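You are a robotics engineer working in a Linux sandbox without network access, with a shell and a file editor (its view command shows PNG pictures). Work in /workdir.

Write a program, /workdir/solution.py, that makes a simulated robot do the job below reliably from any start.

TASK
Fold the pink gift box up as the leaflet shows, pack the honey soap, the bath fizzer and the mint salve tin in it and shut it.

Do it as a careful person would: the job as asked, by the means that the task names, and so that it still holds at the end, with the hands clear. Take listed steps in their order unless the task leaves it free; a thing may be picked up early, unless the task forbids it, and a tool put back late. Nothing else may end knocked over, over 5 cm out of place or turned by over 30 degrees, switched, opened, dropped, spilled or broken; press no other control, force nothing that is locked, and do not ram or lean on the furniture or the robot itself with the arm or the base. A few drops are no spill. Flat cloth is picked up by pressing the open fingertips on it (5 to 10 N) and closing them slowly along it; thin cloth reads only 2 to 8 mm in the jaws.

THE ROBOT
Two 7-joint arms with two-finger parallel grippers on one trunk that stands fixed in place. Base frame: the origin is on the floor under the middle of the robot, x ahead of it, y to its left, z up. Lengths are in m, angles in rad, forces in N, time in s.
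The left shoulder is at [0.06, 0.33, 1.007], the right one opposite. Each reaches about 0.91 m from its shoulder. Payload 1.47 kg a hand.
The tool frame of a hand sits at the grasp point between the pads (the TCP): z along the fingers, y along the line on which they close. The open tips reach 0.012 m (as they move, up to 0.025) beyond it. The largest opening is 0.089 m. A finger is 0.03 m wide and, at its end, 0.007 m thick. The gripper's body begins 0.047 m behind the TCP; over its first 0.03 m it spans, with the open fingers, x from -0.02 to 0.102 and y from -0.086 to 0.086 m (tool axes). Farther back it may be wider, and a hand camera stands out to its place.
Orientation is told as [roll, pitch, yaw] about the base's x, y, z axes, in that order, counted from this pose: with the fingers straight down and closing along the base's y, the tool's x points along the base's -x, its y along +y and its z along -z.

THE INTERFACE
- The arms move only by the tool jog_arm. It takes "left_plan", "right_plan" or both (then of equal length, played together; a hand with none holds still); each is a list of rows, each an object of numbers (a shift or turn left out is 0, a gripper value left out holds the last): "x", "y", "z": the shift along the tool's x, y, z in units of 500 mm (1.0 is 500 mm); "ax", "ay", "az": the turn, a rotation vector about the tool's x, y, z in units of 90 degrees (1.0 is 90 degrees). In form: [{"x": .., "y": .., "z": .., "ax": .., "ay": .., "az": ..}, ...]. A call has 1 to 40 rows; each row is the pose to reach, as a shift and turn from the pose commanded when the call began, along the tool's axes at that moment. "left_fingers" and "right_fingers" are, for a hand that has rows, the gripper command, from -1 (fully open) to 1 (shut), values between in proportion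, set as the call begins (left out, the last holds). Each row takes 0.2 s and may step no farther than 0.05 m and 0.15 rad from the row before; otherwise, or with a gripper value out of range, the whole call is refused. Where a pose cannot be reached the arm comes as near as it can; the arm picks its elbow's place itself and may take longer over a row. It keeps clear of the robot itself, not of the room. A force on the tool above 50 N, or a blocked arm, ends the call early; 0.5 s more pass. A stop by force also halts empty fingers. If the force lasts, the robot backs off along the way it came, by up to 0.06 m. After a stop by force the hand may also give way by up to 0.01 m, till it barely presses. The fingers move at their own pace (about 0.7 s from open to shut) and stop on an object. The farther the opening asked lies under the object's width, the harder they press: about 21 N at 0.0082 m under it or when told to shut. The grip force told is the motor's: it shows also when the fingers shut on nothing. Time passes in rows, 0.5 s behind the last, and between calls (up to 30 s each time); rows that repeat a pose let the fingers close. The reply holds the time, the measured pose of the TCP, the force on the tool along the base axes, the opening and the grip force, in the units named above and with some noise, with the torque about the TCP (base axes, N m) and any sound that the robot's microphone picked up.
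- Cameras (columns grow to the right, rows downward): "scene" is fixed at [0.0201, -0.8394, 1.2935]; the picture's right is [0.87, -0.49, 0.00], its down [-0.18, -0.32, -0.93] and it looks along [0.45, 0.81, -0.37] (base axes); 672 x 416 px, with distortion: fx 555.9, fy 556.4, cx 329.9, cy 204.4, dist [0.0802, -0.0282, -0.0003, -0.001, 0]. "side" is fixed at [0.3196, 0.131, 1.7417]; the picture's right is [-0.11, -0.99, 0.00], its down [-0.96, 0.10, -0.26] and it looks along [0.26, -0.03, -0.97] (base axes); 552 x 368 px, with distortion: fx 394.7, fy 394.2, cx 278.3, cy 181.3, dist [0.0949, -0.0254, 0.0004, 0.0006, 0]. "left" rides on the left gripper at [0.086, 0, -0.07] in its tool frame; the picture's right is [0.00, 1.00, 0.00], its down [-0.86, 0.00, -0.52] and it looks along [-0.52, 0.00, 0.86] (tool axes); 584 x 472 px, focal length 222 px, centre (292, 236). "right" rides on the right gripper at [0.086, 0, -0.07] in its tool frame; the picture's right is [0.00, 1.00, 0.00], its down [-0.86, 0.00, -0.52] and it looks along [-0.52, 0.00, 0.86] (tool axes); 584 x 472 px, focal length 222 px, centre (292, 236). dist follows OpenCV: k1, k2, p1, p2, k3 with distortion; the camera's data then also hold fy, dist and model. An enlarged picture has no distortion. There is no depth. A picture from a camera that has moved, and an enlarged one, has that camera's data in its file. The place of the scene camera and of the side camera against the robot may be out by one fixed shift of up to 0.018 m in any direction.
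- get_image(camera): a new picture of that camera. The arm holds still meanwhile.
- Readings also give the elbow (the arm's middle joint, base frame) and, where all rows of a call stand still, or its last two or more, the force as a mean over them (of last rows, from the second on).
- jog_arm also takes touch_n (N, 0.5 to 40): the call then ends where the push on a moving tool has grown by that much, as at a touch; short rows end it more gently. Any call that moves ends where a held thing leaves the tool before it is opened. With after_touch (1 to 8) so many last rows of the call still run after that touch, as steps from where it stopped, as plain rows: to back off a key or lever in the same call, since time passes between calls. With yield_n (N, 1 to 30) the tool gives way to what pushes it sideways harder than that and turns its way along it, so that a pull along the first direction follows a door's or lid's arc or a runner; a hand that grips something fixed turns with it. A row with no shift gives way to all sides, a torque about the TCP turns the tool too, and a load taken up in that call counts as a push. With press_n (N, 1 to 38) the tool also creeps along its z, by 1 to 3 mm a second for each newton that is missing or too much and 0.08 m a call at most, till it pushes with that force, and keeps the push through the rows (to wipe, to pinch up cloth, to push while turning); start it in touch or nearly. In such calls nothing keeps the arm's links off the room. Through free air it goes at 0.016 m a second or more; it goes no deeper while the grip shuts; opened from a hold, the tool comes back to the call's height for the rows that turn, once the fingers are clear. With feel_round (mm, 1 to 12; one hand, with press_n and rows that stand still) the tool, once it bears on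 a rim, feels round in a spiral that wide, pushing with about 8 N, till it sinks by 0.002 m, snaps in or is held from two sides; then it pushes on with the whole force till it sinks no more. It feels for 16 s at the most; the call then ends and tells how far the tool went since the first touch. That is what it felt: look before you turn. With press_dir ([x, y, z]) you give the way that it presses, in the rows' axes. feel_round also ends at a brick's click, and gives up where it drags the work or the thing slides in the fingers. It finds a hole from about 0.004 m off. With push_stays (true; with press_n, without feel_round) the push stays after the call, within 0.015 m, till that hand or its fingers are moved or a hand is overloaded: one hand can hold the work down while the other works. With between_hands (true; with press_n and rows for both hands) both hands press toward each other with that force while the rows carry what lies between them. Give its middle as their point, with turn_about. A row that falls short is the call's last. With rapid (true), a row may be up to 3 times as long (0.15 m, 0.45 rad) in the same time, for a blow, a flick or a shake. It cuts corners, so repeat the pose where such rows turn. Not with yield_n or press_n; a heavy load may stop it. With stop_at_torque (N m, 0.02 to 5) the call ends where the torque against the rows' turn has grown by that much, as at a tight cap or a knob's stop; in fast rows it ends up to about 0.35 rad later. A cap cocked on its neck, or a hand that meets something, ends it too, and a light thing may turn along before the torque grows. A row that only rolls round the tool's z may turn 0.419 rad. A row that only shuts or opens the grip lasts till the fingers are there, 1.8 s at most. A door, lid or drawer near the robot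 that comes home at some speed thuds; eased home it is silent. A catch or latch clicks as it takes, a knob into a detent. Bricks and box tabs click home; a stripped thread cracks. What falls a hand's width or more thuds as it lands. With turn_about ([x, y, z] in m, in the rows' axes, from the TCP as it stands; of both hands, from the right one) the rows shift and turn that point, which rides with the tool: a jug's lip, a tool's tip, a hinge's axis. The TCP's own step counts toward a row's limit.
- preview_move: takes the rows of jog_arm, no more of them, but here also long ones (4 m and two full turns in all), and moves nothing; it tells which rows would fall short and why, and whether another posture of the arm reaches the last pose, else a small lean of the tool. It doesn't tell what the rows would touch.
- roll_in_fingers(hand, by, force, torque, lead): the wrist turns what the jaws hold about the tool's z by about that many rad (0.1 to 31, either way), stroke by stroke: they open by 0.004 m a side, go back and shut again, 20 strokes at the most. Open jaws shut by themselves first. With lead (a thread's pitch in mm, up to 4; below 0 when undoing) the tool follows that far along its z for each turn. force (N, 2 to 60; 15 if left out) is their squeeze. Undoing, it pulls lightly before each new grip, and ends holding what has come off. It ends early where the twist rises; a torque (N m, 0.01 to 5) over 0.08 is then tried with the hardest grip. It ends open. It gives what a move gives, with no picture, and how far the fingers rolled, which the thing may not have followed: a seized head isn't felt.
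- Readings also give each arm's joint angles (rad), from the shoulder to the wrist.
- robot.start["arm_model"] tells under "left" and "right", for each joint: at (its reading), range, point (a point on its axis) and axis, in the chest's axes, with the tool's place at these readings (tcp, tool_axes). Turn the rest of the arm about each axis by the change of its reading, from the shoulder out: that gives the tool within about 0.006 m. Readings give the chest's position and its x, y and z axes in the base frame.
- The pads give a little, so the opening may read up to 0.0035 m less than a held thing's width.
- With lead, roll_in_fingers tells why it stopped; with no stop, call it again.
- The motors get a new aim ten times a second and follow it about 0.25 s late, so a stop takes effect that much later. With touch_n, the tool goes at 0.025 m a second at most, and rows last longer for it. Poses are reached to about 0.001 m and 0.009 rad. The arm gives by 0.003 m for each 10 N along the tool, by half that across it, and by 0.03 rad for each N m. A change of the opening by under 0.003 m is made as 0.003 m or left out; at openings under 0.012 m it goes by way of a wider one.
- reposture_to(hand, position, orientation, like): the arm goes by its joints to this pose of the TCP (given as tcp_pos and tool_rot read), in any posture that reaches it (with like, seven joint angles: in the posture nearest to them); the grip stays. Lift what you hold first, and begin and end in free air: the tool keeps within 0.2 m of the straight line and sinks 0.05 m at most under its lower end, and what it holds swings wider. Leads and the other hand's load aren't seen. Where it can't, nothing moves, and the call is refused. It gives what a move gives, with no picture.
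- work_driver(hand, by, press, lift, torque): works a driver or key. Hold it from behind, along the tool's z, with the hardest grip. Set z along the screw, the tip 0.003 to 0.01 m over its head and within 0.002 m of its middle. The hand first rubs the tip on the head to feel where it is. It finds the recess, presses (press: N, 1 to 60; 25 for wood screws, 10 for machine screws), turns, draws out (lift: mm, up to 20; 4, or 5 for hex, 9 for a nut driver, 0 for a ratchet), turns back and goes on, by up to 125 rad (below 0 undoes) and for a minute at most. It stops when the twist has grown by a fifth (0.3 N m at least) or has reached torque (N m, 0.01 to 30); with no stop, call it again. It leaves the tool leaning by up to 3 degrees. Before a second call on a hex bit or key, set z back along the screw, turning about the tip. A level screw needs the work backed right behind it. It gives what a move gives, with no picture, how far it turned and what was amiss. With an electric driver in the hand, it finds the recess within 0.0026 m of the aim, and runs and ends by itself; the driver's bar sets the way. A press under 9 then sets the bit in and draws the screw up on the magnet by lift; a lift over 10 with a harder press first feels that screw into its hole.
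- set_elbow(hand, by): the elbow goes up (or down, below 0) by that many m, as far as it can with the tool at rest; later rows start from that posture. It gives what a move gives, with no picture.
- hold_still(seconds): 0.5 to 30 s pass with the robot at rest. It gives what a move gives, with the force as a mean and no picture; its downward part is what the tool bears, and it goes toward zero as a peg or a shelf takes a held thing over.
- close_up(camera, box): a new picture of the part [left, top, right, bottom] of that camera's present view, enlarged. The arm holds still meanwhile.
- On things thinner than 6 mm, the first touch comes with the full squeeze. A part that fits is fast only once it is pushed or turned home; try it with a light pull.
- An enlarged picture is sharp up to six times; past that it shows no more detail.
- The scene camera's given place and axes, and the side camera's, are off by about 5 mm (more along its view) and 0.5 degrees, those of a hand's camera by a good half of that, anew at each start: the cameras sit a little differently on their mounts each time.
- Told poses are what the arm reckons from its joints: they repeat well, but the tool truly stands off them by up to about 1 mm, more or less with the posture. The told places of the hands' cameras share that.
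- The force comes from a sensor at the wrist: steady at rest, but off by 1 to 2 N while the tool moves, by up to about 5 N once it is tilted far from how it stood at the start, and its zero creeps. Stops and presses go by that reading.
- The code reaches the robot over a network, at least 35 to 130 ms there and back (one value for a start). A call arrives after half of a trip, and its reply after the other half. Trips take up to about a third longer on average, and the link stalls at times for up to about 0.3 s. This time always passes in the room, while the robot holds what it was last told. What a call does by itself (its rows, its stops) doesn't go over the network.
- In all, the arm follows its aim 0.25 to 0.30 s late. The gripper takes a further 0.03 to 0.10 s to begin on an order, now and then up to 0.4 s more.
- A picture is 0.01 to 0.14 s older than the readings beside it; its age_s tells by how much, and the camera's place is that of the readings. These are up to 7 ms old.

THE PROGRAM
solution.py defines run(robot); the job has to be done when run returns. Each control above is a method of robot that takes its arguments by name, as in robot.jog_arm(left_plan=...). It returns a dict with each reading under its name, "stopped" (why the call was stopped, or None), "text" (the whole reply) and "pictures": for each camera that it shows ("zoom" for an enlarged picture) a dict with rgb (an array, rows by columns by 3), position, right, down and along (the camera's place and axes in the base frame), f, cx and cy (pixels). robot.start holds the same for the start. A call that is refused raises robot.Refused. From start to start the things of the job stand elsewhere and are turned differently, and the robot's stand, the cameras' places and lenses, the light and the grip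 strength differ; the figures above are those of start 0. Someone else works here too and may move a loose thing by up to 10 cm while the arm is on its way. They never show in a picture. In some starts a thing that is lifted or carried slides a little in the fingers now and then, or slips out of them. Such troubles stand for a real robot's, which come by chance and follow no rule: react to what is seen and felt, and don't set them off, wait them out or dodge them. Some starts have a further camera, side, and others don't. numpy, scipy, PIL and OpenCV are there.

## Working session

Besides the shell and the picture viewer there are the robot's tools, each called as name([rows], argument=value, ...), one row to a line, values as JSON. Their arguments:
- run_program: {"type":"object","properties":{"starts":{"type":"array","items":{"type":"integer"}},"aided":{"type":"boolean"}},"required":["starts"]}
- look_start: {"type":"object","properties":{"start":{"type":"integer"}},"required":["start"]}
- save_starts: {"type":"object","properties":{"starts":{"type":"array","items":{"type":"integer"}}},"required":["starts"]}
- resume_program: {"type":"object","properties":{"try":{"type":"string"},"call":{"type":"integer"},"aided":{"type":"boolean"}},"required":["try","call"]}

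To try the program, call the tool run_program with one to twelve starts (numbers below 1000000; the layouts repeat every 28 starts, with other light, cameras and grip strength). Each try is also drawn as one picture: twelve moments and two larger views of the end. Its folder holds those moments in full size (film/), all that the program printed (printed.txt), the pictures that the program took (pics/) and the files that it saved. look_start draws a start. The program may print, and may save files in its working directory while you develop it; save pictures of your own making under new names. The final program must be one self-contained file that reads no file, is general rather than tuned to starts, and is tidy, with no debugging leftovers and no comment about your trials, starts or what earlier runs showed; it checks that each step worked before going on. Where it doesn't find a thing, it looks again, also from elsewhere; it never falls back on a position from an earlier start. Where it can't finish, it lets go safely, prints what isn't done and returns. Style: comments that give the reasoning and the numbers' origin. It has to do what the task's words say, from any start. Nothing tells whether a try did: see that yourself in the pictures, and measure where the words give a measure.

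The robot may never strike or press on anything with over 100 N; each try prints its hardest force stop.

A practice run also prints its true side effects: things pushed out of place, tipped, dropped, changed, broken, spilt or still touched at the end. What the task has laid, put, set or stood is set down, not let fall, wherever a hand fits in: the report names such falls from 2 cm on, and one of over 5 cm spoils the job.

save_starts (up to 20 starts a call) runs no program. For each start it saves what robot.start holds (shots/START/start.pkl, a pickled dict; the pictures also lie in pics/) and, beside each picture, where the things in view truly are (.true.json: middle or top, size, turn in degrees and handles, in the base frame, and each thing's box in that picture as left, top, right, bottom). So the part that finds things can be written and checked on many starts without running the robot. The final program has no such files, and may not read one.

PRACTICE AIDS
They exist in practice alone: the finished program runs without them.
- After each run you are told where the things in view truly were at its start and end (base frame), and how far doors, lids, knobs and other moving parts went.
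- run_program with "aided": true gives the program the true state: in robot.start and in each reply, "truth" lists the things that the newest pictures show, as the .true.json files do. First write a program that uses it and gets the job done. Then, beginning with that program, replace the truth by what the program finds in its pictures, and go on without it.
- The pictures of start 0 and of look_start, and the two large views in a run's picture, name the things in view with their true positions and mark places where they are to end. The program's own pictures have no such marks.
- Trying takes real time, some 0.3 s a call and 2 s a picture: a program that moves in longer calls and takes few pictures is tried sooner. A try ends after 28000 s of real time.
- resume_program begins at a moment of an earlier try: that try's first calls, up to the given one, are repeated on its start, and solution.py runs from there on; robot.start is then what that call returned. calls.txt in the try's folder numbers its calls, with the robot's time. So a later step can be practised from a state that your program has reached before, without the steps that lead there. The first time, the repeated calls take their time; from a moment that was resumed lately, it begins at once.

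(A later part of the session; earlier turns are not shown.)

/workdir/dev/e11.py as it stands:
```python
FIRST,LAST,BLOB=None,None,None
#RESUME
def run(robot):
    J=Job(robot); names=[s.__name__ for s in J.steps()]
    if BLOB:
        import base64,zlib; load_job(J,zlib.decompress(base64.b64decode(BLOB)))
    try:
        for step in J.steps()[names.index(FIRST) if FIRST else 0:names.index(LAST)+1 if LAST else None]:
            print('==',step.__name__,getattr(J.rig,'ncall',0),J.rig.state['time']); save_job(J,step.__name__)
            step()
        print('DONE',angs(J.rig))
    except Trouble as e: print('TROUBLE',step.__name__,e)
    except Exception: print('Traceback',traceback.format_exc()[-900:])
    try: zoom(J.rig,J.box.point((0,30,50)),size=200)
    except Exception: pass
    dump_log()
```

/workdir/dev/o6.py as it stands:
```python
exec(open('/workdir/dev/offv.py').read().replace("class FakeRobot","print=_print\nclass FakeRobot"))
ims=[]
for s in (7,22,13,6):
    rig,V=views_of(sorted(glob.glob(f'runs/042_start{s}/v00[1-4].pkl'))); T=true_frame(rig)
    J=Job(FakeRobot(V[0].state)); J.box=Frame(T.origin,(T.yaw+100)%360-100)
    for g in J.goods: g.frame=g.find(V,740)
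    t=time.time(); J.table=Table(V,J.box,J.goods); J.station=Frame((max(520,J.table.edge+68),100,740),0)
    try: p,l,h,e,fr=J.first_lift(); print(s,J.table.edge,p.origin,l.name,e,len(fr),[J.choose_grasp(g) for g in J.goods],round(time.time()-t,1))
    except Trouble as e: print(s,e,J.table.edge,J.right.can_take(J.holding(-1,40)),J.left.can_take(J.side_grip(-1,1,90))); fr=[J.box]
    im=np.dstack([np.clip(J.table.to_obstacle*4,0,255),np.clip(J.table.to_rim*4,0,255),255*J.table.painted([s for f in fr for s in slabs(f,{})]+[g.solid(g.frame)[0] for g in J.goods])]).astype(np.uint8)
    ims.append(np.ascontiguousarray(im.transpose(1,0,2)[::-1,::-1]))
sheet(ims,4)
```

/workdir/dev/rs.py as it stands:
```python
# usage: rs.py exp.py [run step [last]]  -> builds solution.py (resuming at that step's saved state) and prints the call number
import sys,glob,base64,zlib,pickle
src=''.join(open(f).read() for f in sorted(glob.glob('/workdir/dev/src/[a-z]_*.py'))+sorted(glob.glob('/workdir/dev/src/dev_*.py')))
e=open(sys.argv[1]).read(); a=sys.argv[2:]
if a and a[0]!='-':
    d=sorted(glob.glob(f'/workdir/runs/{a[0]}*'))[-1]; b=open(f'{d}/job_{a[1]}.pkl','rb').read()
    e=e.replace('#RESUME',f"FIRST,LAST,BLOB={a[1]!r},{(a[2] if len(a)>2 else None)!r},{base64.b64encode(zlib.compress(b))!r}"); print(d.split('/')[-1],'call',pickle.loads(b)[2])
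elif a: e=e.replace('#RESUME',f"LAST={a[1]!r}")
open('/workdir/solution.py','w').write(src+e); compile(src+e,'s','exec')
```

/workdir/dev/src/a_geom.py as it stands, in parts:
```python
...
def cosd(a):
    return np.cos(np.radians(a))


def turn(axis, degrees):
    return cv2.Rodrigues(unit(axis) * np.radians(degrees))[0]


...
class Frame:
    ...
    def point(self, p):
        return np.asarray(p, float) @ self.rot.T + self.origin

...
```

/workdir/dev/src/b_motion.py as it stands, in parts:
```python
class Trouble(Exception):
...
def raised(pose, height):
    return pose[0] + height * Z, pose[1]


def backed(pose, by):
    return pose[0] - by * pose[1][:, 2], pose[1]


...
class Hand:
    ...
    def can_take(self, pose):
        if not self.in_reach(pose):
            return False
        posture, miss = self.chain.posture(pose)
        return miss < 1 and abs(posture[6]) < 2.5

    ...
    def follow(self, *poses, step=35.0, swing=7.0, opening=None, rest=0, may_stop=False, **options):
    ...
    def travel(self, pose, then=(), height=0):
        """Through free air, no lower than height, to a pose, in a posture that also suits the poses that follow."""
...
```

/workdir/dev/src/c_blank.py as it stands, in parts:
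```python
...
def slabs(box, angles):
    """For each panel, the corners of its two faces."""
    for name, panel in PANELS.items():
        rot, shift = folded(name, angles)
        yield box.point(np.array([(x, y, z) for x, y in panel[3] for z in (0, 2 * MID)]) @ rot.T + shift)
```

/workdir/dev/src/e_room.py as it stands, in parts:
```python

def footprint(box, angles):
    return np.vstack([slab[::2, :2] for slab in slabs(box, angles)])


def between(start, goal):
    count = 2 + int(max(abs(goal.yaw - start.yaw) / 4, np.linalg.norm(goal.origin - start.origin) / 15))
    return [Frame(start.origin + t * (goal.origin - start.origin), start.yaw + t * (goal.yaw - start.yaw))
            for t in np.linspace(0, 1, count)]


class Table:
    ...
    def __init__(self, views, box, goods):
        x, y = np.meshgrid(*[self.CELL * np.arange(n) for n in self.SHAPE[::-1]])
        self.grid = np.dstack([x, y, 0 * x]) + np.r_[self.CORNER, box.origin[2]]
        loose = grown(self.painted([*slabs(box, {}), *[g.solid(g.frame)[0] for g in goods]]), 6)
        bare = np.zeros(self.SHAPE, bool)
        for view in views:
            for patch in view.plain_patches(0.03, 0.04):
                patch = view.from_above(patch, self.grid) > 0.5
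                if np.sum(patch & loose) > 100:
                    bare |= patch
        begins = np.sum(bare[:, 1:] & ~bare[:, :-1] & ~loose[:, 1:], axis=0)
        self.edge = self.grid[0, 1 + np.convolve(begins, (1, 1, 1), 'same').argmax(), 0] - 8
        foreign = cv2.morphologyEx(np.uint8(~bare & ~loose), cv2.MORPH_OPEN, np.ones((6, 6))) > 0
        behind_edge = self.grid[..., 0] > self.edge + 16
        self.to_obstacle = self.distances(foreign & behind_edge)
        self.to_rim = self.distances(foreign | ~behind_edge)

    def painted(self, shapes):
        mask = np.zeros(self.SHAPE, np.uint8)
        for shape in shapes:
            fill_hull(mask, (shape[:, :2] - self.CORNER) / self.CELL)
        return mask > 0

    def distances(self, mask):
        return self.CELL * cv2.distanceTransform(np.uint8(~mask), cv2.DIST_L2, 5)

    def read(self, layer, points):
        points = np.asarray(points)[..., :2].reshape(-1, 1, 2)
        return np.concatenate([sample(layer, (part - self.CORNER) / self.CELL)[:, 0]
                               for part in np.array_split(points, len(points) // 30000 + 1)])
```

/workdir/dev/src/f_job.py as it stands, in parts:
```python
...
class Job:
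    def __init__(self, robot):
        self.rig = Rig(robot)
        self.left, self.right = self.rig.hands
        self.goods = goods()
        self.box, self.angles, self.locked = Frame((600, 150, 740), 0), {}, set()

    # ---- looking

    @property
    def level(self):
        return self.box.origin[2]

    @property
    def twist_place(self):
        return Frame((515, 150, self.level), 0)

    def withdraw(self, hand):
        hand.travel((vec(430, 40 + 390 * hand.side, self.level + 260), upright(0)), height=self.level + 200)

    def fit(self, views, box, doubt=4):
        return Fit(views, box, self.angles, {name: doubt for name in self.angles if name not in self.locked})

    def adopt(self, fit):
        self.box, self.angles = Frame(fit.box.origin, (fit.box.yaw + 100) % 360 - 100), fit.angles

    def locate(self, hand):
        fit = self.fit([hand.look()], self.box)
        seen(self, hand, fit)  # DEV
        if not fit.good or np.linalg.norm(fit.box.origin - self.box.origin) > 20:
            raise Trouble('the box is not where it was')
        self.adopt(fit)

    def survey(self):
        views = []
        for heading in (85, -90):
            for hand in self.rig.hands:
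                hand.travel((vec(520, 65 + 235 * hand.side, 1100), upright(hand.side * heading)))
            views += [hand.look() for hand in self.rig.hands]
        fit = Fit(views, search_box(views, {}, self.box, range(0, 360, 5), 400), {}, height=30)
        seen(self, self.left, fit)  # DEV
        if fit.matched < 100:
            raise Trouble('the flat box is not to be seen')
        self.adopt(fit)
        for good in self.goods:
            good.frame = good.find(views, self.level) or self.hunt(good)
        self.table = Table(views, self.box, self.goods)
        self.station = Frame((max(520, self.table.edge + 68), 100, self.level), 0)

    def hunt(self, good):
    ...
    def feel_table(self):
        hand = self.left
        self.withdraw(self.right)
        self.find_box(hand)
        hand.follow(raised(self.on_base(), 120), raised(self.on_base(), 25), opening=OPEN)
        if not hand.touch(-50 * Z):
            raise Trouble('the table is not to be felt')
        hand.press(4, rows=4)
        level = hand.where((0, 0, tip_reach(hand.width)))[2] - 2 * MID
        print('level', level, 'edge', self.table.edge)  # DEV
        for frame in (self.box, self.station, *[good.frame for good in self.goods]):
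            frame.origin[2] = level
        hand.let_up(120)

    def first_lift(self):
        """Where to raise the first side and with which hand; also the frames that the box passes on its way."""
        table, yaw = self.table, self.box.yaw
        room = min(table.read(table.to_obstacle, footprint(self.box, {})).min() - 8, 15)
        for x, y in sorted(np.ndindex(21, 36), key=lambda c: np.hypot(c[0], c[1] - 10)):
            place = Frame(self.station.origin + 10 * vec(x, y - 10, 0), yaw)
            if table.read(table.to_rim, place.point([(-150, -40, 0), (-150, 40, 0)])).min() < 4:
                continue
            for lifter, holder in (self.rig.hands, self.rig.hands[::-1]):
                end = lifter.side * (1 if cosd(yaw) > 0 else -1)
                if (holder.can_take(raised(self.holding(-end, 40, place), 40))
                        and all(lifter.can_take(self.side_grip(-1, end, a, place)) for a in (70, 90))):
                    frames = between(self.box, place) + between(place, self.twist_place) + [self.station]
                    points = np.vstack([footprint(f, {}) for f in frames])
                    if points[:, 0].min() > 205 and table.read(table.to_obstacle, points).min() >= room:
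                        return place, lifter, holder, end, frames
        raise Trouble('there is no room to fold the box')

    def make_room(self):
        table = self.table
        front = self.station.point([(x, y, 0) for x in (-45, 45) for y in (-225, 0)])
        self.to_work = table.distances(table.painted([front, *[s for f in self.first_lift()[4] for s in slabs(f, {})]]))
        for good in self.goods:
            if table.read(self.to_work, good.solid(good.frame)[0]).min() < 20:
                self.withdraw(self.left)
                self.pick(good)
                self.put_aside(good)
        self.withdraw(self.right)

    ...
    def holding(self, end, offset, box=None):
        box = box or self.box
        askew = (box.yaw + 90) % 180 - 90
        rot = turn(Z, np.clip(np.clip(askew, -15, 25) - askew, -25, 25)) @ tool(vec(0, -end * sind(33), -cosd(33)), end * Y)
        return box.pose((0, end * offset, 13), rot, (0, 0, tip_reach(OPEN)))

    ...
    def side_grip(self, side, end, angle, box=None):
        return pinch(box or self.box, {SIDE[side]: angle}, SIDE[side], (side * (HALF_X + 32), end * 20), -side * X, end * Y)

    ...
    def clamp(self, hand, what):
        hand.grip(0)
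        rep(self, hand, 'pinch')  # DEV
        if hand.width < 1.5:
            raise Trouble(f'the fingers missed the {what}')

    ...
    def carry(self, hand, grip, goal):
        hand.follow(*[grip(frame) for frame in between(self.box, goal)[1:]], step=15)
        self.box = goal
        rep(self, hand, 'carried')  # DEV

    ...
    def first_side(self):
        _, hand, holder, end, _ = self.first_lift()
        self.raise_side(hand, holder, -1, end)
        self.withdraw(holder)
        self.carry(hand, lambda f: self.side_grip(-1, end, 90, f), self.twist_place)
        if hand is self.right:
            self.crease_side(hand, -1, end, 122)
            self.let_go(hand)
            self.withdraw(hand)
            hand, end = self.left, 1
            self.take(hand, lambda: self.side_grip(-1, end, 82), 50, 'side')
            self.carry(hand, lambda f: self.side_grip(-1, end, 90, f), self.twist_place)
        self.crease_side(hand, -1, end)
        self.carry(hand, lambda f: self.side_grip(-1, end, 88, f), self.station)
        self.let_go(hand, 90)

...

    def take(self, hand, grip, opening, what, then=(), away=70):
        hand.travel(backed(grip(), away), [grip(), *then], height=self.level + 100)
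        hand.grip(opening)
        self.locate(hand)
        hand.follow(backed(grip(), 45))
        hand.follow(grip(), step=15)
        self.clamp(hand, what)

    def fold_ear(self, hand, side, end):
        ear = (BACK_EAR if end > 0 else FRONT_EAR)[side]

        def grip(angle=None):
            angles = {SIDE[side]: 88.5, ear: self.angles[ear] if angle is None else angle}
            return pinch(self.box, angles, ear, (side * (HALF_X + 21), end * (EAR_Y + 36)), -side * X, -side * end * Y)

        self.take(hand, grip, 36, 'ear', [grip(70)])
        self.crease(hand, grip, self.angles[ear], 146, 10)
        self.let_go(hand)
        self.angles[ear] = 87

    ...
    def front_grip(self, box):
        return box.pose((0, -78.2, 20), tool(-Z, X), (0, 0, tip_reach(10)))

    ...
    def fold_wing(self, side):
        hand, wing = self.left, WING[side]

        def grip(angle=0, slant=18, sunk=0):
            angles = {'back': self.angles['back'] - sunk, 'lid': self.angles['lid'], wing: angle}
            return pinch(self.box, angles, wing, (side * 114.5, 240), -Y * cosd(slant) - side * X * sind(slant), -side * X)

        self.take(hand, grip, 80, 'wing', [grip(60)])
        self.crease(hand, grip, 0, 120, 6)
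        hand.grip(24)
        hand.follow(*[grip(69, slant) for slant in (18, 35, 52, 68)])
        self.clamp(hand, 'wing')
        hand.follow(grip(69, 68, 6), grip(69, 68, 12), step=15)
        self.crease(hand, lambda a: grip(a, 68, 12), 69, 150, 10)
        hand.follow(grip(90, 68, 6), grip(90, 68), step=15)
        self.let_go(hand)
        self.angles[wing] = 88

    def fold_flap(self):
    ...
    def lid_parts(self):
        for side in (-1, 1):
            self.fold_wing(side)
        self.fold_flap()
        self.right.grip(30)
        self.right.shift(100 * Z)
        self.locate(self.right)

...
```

```bash
cd /workdir; python3 - <<'E'
p='dev/src/f_job.py'; s=open(p).read()
def cut(a,b,new):
    global s
    i=s.index(a); j=s.index(b,i); s=s[:i]+new+s[j:]
cut("    def first_lift","    def make_room",'''    def first_lift(self):
        """Where to raise the first side, with which hand, and toward which end of the box that hand's camera points."""
        table, yaw, goal = self.table, self.box.yaw, self.twist_place
        places = self.station.origin + 10 * np.array([(x, y - 8, 0) for x, y in np.ndindex(16, 28)])
        corners = np.vstack([slab[::2] for slab in slabs(Frame((0, 0, 0), 0), {})])
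        cost = np.linalg.norm(places - self.station.origin, axis=1)
        for t in np.linspace(0, 1, 30):
            for middle, turned in ((self.box.origin + t * (places - self.box.origin), yaw),
                                   (places + t * (goal.origin - places), (1 - t) * yaw)):
                room = table.read(table.to_obstacle, middle[:, None] + corners @ turn(Z, turned).T)
                cost += np.maximum(20 - room.reshape(len(places), -1).min(axis=1), 0)
        for place in [Frame(origin, yaw) for origin in places[cost.argsort()]]:
            for lifter, holder in (self.rig.hands, self.rig.hands[::-1]):
                end = lifter.side * (1 if cosd(yaw) > 0 else -1)
                if (place.point((-146, 20 * end, 0))[0] > table.edge + 16
                        and holder.can_take(raised(self.holding(-end, 40, place), 40))
                        and all(lifter.can_take(self.side_grip(-1, end, a, place)) for a in (75, 90))):
                    return place, lifter, holder, end
        raise Trouble('there is no room to fold the box')

''')
s=s.replace('''        self.to_work = table.distances(table.painted([front, *[s for f in self.first_lift()[4] for s in slabs(f, {})]]))
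''','''        place = self.first_lift()[0]
        frames = between(self.box, place) + between(place, self.twist_place) + between(self.station, self.last_place)
        self.to_work = table.distances(table.painted([front, *[s for f in frames for s in slabs(f, {})]]))
''')
s=s.replace("_, hand, holder, end, _ = self.first_lift()","_, hand, holder, end = self.first_lift()")
s=s.replace("        self.station = Frame((max(520, self.table.edge + 68), 100, self.level), 0)\n","")
s=s.replace("(self.box, self.station, *[good","(self.box, *[good")
s=s.replace('''    @property
    def twist_place''','''    @property
    def station(self):
        return Frame((515, 100, self.level), 0)

    @property
    def last_place(self):
        return Frame((max(515, self.table.edge + 90), 100, self.level), 0)

    @property
    def twist_place''')
cut("    def take(","    def fold_ear",'''    def take(self, hand, grip, opening, what, then=(), before=None):
        before = before or (lambda: backed(grip(), 70))
        hand.travel(before(), [grip(), *then], height=self.level + 100)
        hand.grip(opening)
        self.locate(hand)
        hand.follow(before(), grip(), step=15)
        self.clamp(hand, what)

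''')
s=s.replace("self.take(hand, grip, 80, 'wing', [grip(60)])","self.take(hand, grip, 80, 'wing', [grip(60)], lambda: backed(grip(0, 8), 60))")
s=s.replace('''        self.fold_flap()
        self.right.grip(30)''','''        self.fold_flap()
        self.carry(self.right, lambda f: raised(self.front_grip(f), 0.5), self.last_place)
        self.right.grip(30)''')
open(p,'w').write(s)
p='dev/src/e_room.py'; s=open(p).read()
s=s[:s.index('def footprint')]+s[s.index('def between'):]
s=s.replace("self.to_obstacle = self.distances(foreign & behind_edge)","self.to_obstacle = self.distances(foreign & behind_edge | (self.grid[..., 0] < 185))")
open(p,'w').write(s)
p='dev/o6.py'; s=open(p).read()
s=s.replace("; J.station=Frame((max(520,J.table.edge+68),100,740),0)","").replace("p,l,h,e,fr=J.first_lift();","p,l,h,e=J.first_lift(); fr=between(J.box,p)+between(p,J.twist_place);")
open(p,'w').write(s)
E
python3 dev/o6.py; python3 dev/rs.py dev/e11.py
```

```text
7 370.0 [525. 100. 740.] left 1 16 [(np.float64(28.0), 0), (30, 0), (30, 15)] 0.6
22 322.0 [515. 100. 740.] right -1 15 [(np.float64(338.0), 0), (30, 0), (30, 15)] 1.3
13 426.0 [575. 180. 740.] right -1 18 [(np.float64(94.0), 0), (30, 0), (30, 15)] 0.6
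6 474.0 [555. 100. 740.] left -1 58 [(np.float64(40.0), 0), (45, 15), (45, 15)] 0.9
```

```bash
cd /workdir && wc -l dev/src/*.py dev/*.py solution.py
```

```text
   136 dev/src/a_geom.py
   174 dev/src/b_motion.py
    73 dev/src/c_blank.py
   225 dev/src/d_sight.py
     1 dev/src/dev_start0.py
    78 dev/src/dev_util.py
    42 dev/src/e_room.py
   617 dev/src/f_job.py
    19 dev/e1.py
    21 dev/e10.py
    16 dev/e11.py
    12 dev/e2.py
    27 dev/e3.py
    45 dev/e4.py
    22 dev/e5.py
    63 dev/e6.py
    13 dev/e7.py
    16 dev/e8.py
     4 dev/e9.py
    28 dev/exp.py
    16 dev/geo.py
    50 dev/kin.py
    40 dev/lib0.py
     9 dev/m2.py
    15 dev/mont.py
     8 dev/o1.py
    13 dev/o2.py
    14 dev/o3.py
     8 dev/o4.py
    11 dev/o5.py
    12 dev/o6.py
     9 dev/o7.py
    26 dev/off.py
    24 dev/offv.py
     9 dev/rs.py
    18 dev/survey.py
    16 dev/vis.py
  1362 solution.py
  3292 total
```

```bash
cd /workdir && cat dev/src/a_geom.py dev/src/b_motion.py dev/src/c_blank.py
```

```text
import re
import numpy as np
import cv2
from scipy.spatial.transform import Rotation

HANDS = ('left', 'right')
X, Y, Z = np.eye(3)
TOOL_AT_ZERO = np.diag([-1.0, 1.0, -1.0])


def vec(*v):
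    return np.array(v, float)


def unit(v):
    return np.asarray(v, float) / np.linalg.norm(v)


def sind(a):
    return np.sin(np.radians(a))


def cosd(a):
    return np.cos(np.radians(a))


def turn(axis, degrees):
    return cv2.Rodrigues(unit(axis) * np.radians(degrees))[0]


def tool(z, x):
    z = unit(z)
    x = unit(np.asarray(x, float) - z * np.dot(x, z))
    return np.column_stack([x, np.cross(z, x), z])


def tip_reach(width):
    return np.sqrt(55.0 ** 2 - (width / 2 - 9.0) ** 2) - 30.1


def placed(point, rot, on_tool):
    return np.asarray(point, float) - rot @ np.asarray(on_tool, float), rot


class Frame:
    def __init__(self, origin, yaw):
        self.origin, self.yaw = np.array(origin, float), float(yaw)
        self.rot = turn(Z, yaw)

    def tipped(self, pivot, degrees):
        frame = Frame(self.origin, self.yaw)
        frame.rot = self.rot @ turn(X, degrees)
        frame.origin = self.point(pivot) - frame.rot @ pivot
        return frame

    def point(self, p):
        return np.asarray(p, float) @ self.rot.T + self.origin

    def local(self, p):
        return (np.asarray(p, float) - self.origin) @ self.rot

    def pose(self, point, rot, on_tool=(0, 0, 0)):
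        return placed(self.point(point), self.rot @ rot, on_tool)


class Chain:
    REST = vec(0.3, 0.1, 0.0, 1.7, 0.0, 1.4, 0.0)
    WEIGHT = vec(0.3, 1.0, 3.0, 0.3, 1.0, 0.3, 0.1)

    def __init__(self, model, chest, axes):
        axes, chest = np.array(axes, float).T, 1000 * np.array(chest)
        self.at = np.array(model['at'])
        self.low, self.high = np.array(model['range']).T
        self.points = 1000 * np.array(model['point']) @ axes.T + chest
        self.axes = np.array([unit(axes @ a) for a in model['axis']])
        self.tcp = 1000 * axes @ model['tcp'] + chest
        self.rot = Rotation.from_matrix(axes @ np.array(model['tool_axes']).T).as_matrix()

    def forward(self, q):
        rot, shift, points, axes = np.eye(3), np.zeros(3), [], []
        for point, axis, angle in zip(self.points, self.axes, q - self.at):
            points.append(rot @ point + shift)
            axes.append(rot @ axis)
            rot = rot @ cv2.Rodrigues(axis * angle)[0]
            shift = points[-1] - rot @ point
        return rot @ self.tcp + shift, rot @ self.rot, np.array(points), np.array(axes)

    def solve(self, pose, q, relax=40):
        q = np.array(q, float)
        for i in range(relax + 20):
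            p, rot, points, axes = self.forward(q)
            miss = np.r_[pose[0] - p, 300 * cv2.Rodrigues(pose[1] @ rot.T)[0].ravel()]
            if i >= relax and np.linalg.norm(miss) < 0.1:
                break
            jac = np.vstack([np.cross(axes, p - points).T, 300 * axes.T])
            inverse = jac.T @ np.linalg.inv(jac @ jac.T + 100 * np.eye(6))
            step = inverse @ miss
            if i < relax:
                pull = 0.2 * self.WEIGHT * (self.REST - q)
                step += pull - inverse @ (jac @ pull)
            step *= min(1.0, 0.4 / max(np.abs(step).max(), 1e-9))
            q = np.clip(q + step, self.low + 0.03, self.high - 0.03)
        return q, np.linalg.norm(miss)

    def posture(self, pose):
        tries = [self.solve(pose, np.r_[self.REST[:6], roll]) for roll in (-2.0, 0.0, 2.0)]
        return min(tries, key=lambda t: t[1] + self.WEIGHT @ (t[0] - self.REST) ** 2)


def hand_blocks(width):
    tip, half = tip_reach(width), width / 2
    blocks = [(72, 109, -15, 15, -102, -63), (38, 80, -7, 7, -132, -88), (-61, -25, -18, 18, -118, -79),
              (-25, 25, -52, 52, -100, -47), (-38, 38, -52, 52, -250, -100)]
    for x, y0, y1, z0, z1 in ((15.5, half, half + 6.3, tip - 43, tip),
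                              (8.3, half, half + 12.7, tip - 43, tip - 9),
                              (14, 0.75 * half, half + 22, -50, tip - 43),
                              (10, half, 51 + 0.4 * width, -55 - 0.35 * width, tip - 56)):
        blocks += [(-x, x, y0, y1, z0, z1), (-x, x, -y1, -y0, z0, z1)]
    return np.array(blocks, float).reshape(-1, 3, 2)


def block_points(block, spacing):
    lines = [np.linspace(a, b, int((b - a) / spacing) + 2) for a, b in block]
    grid = np.stack(np.meshgrid(*lines), -1).reshape(-1, 3)
    return grid[np.any((grid == block[:, 0]) | (grid == block[:, 1]), axis=1)]


def hand_points(pose, width, spacing=8):
    return np.vstack([block_points(b, spacing) for b in hand_blocks(width)]) @ pose[1].T + pose[0]


def gap_to_hand(points, pose, width):
    local = ((points - pose[0]) @ pose[1])[:, None]
    blocks = hand_blocks(width)
    outside = np.maximum(np.maximum(blocks[:, :, 0] - local, local - blocks[:, :, 1]), 0)
    return np.sqrt((outside ** 2).sum(-1).min())


class Trouble(Exception):
    pass


def raised(pose, height):
    return pose[0] + height * Z, pose[1]


def backed(pose, by):
    return pose[0] - by * pose[1][:, 2], pose[1]


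def upright(heading):
    """Fingers straight down, with the camera on the side that this heading (degrees from x) points to."""
    return tool(-Z, vec(cosd(heading), sind(heading), 0))


class Hand:
    def __init__(self, rig, name):
        self.rig, self.name, self.chain = rig, name, rig.chains[name]
        self.side = 1 if name == 'left' else -1
        self.aim = self.pose
        self.loaded = False
        self.cast, self.mount = None, np.zeros(6)

    def read(self, key):
        return np.array(self.rig.state[f'{self.name}_{key}'])

    @property
    def pose(self):
        return (1000 * self.read('tcp_pos'),
                Rotation.from_euler('xyz', self.read('tool_rot')).as_matrix() @ TOOL_AT_ZERO)

    @property
    def width(self):
        return 1000 * float(self.read('width'))

    @property
    def force(self):
        return self.read('contact_force')

    def where(self, on_tool):
        p, rot = self.pose
        return p + rot @ np.asarray(on_tool, float)

    def look(self):
        view = View(self, self.rig.call('get_image', camera=self.name)['pictures'][self.name])
        keep(self.rig, self, view)  # DEV
        return view

    def attitude(self, rot):
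        """A tool's lean from upright (a rotation vector) and its heading, counted so that the wrist never wraps."""
        axis = np.cross(-Z, rot[:, 2])
        lean = axis * np.arccos(np.clip(-rot[2, 2], -1, 1)) / max(np.linalg.norm(axis), 1e-9)
        x, y, _ = cv2.Rodrigues(-lean)[0] @ rot[:, 0]
        least = -200 if self.side > 0 else -135
        return np.r_[lean, (np.degrees(np.arctan2(y, x)) - least) % 360 + least]

    def in_reach(self, pose):
        x, y, z = (self.chain.points[0] - pose[0]) @ pose[1] + 247 * Z
        return 240 < np.hypot(np.hypot(x, y) - 76, z) < 680

    def can_take(self, pose):
        if not self.in_reach(pose):
            return False
        posture, miss = self.chain.posture(pose)
        return miss < 1 and abs(posture[6]) < 2.5

    def row(self, pose):
        p, rot = self.aim
        shift = rot.T @ (pose[0] - p) / 500
        twist = cv2.Rodrigues(rot.T @ pose[1])[0].ravel() / (np.pi / 2)
        return dict(zip(('x', 'y', 'z', 'ax', 'ay', 'az'), np.r_[shift, twist].tolist()))

    def follow(self, *poses, step=35.0, swing=7.0, opening=None, rest=0, may_stop=False, **options):
        path, last = [], self.aim
        for p, rot in poses:
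            twist = cv2.Rodrigues(last[1].T @ rot)[0].ravel()
            count = int(np.ceil(max(np.linalg.norm(p - last[0]) / step,
                                    np.degrees(np.linalg.norm(twist)) / swing, 1)))
            path += [(last[0] + (p - last[0]) * t, last[1] @ cv2.Rodrigues(twist * t)[0])
                     for t in np.arange(1, count + 1) / count]
            last = p, rot
        path += [last] * rest
        if opening is not None:
            options[f'{self.name}_fingers'] = float(np.clip(1 - opening / 44.45, -1, 1))
        false_alarms = 0
        while path:
            part = path[:40]
            reply = self.rig.call('jog_arm', **{f'{self.name}_plan': [self.row(p) for p in part]}, **options)
            stop = reply['stopped'] or ('out of reach' if 'out of reach' in reply['text'] else None)
            if not stop:
                self.aim, path = part[-1], path[40:]
                continue
            self.aim = self.pose
            if 'held thing' in stop and not self.loaded and false_alarms < 4:
                print('ALARM', stop[:60])  # DEV
                false_alarms += 1
                done = re.search(r'row (\d+)', stop)
                path = path[int(done.group(1)) - 1 if done else 0:]
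            elif may_stop:
                return False
            else:
                print('STOP', reply['text'][:300], self.read('joint angles'))  # DEV
                raise Trouble(f'the {self.name} hand was stopped ({stop})')
        return True

    def shift(self, by, **options):
        return self.follow((self.aim[0] + np.asarray(by, float), self.aim[1]), **options)

    def grip(self, opening):
        self.follow(opening=opening, rest=3)

    def touch(self, by, newtons=3.0):
        return not self.shift(by, step=2.5, touch_n=newtons, may_stop=True)

    def press(self, newtons, rows=8, shift=(0, 0, 0)):
        self.shift(shift, rest=rows, press_n=newtons, push_stays=True, press_dir=(self.aim[1].T @ -Z).tolist())
        self.aim = self.pose

    def let_up(self, by=15.0):
        self.aim = self.pose
        self.shift(by * Z)

    def sweep(self, pose, **options):
        """Straight to a pose, turning the way round that the wrist allows."""
        start, end = (np.r_[p, self.attitude(rot)] for p, rot in (self.aim, pose))
        count = 2 + int(max(abs(end[6] - start[6]) / 20, np.linalg.norm(end[3:6] - start[3:6]) / 0.35))
        way = np.linspace(start, end, count)[1:]
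        return self.follow(*[(w[:3], cv2.Rodrigues(w[3:6])[0] @ upright(w[6])) for w in way], **options)

    def travel(self, pose, then=(), height=0):
        """Through free air, no lower than height, to a pose, in a posture that also suits the poses that follow."""
        if self.aim[0][2] < height - 1:
            self.shift((height - self.aim[0][2]) * Z)
        above = raised(pose, max(height - pose[0][2], 0))
        poses = [above, *then]
        posture = self.chain.posture(poses[-1])[0]
        for earlier in poses[-2::-1]:
            posture = self.chain.solve(earlier, posture, relax=5)[0]
        angles = Rotation.from_matrix(above[1] @ TOOL_AT_ZERO.T).as_euler('xyz')
        try:
            stop = self.rig.call('reposture_to', hand=self.name, position=(above[0] / 1000).tolist(),
                                 orientation=angles.tolist(), like=posture.tolist())['stopped']
        except self.rig.robot.Refused as refusal:
            print('REFUSED', str(refusal)[:100])  # DEV
            self.sweep(above)
        else:
            self.aim = self.pose if stop else above
            if stop:
                raise Trouble(f'the {self.name} hand was stopped ({stop})')
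        if above[0][2] > pose[0][2]:
            self.follow(pose)


class Rig:
    def __init__(self, robot):
        self.robot, self.state, self.clicks = robot, dict(robot.start), 0
        start = robot.start
        start = start if 'arm_model' in start else START0  # DEV
        self.chains = {h: Chain(start['arm_model'][h], start['chest position'], start['chest axes']) for h in HANDS}
        self.hands = self.left, self.right = [Hand(self, h) for h in HANDS]

    def call(self, control, **arguments):
        reply = getattr(self.robot, control)(**arguments)
        self.state.update(reply)
        self.ncall = getattr(self, 'ncall', 0) + 1  # DEV
        self.clicks += sum(line.count('click') for line in reply['text'].split('\n') if 'heard' in line)
        return reply

    def wait(self, seconds):
        self.call('hold_still', seconds=seconds)


HALF_X, HALF_Y, WALL, MID = 86.5, 81.5, 49.1, 1.5
EAR_Y, RIM = 78.2, 6.7


def cut_panels():
    """name: (parent, point on its crease, way out from the crease, outline), all on the flat blank."""
    def across(y0, x0, y1, x1):
        return [(-x0, y0), (x0, y0), (x1, y1), (-x1, y1)]
    panels = {'base': (None, None, None, across(-HALF_Y, HALF_X, HALF_Y, HALF_X)),
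              'front': ('base', -HALF_Y * Y, -Y, across(-HALF_Y, 88.5, -130.6, 88.5)),
              'rim': ('front', -130.6 * Y, -Y, across(-130.6, 84, -137.3, 84)),
              'inner': ('rim', -137.3 * Y, -Y, across(-137.3, 84, -184.2, 81)),
              'back': ('base', HALF_Y * Y, Y, across(HALF_Y, HALF_X, 130.6, HALF_X)),
              'lid': ('back', 130.6 * Y, Y, across(130.6, 82.3, 284, 82.3)),
              'flap': ('lid', 284 * Y, Y, across(284, 77, 324.5, 65.5))}
    wing = [(82.3 + s, 137.3 + s * s / 36.5) for s in np.linspace(0, 40.5, 6)] + [(122.8, 262), (82.3, 277)]
    for s in (-1, 1):
        for name, parent, crease, out, outline in (
                ('side', 'base', s * HALF_X * X, s * X, [(HALF_X, -EAR_Y), (135.7, -EAR_Y), (135.7, EAR_Y), (HALF_X, EAR_Y)]),
                ('front ear', ('side', s), -EAR_Y * Y, -Y, [(90, -EAR_Y), (134.2, -EAR_Y), (134.2, -116.5), (124.5, -137.5), (90, -137.5)]),
                ('back ear', ('side', s), EAR_Y * Y, Y, [(89.5, EAR_Y), (133.5, EAR_Y), (133.5, 116), (124, 135.5), (89.5, 135.5)]),
                ('wing', 'lid', s * 82.3 * X, s * X, wing)):
            panels[name, s] = parent, crease, out, [(s * x, y) for x, y in outline]
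    return panels


PANELS = cut_panels()


def folded(name, angles):
    """Turn and shift that take a panel from the flat blank to its place at these crease angles."""
    parent, crease, out, _ = PANELS[name]
    if parent is None:
        return np.eye(3), np.zeros(3)
    rot, shift = folded(parent, angles)
    bend, crease = turn(np.cross(out, Z), angles.get(name, 0)), crease + MID * Z
    return rot @ bend, shift + rot @ (crease - bend @ crease)


def pinch(box, angles, name, spot, way, camera):
    """Pose of a hand that pinches a panel; spot, way and camera are told on the flat blank."""
    rot, shift = folded(name, angles)
    return box.pose(rot @ vec(*spot, MID) + shift, rot @ tool(way, camera), (0, 0, tip_reach(3)))


def edge_samples(outline):
    corners = np.c_[outline, np.full(len(outline), MID)]
    samples = []
    for a, b in zip(corners, np.roll(corners, -1, axis=0)):
        count = int(np.linalg.norm(b - a) / 5)
        samples += [(a + (b - a) * (i + 0.5) / count, unit(b - a), Z) for i in range(count)]
    return np.array(samples)


EDGE_SAMPLES = {name: edge_samples(panel[3]) for name, panel in PANELS.items()}


def edges(box, angles):
    """Points every 5 mm along all panels' edges, the edges' directions and the panels' normals."""
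    parts = []
    for name, samples in EDGE_SAMPLES.items():
        rot, shift = folded(name, angles)
        parts.append(samples @ (box.rot @ rot).T + np.outer((1, 0, 0), box.point(shift)))
    return np.vstack(parts).transpose(1, 0, 2)


def slabs(box, angles):
    """For each panel, the corners of its two faces."""
    for name, panel in PANELS.items():
        rot, shift = folded(name, angles)
        yield box.point(np.array([(x, y, z) for x, y in panel[3] for z in (0, 2 * MID)]) @ rot.T + shift)
```

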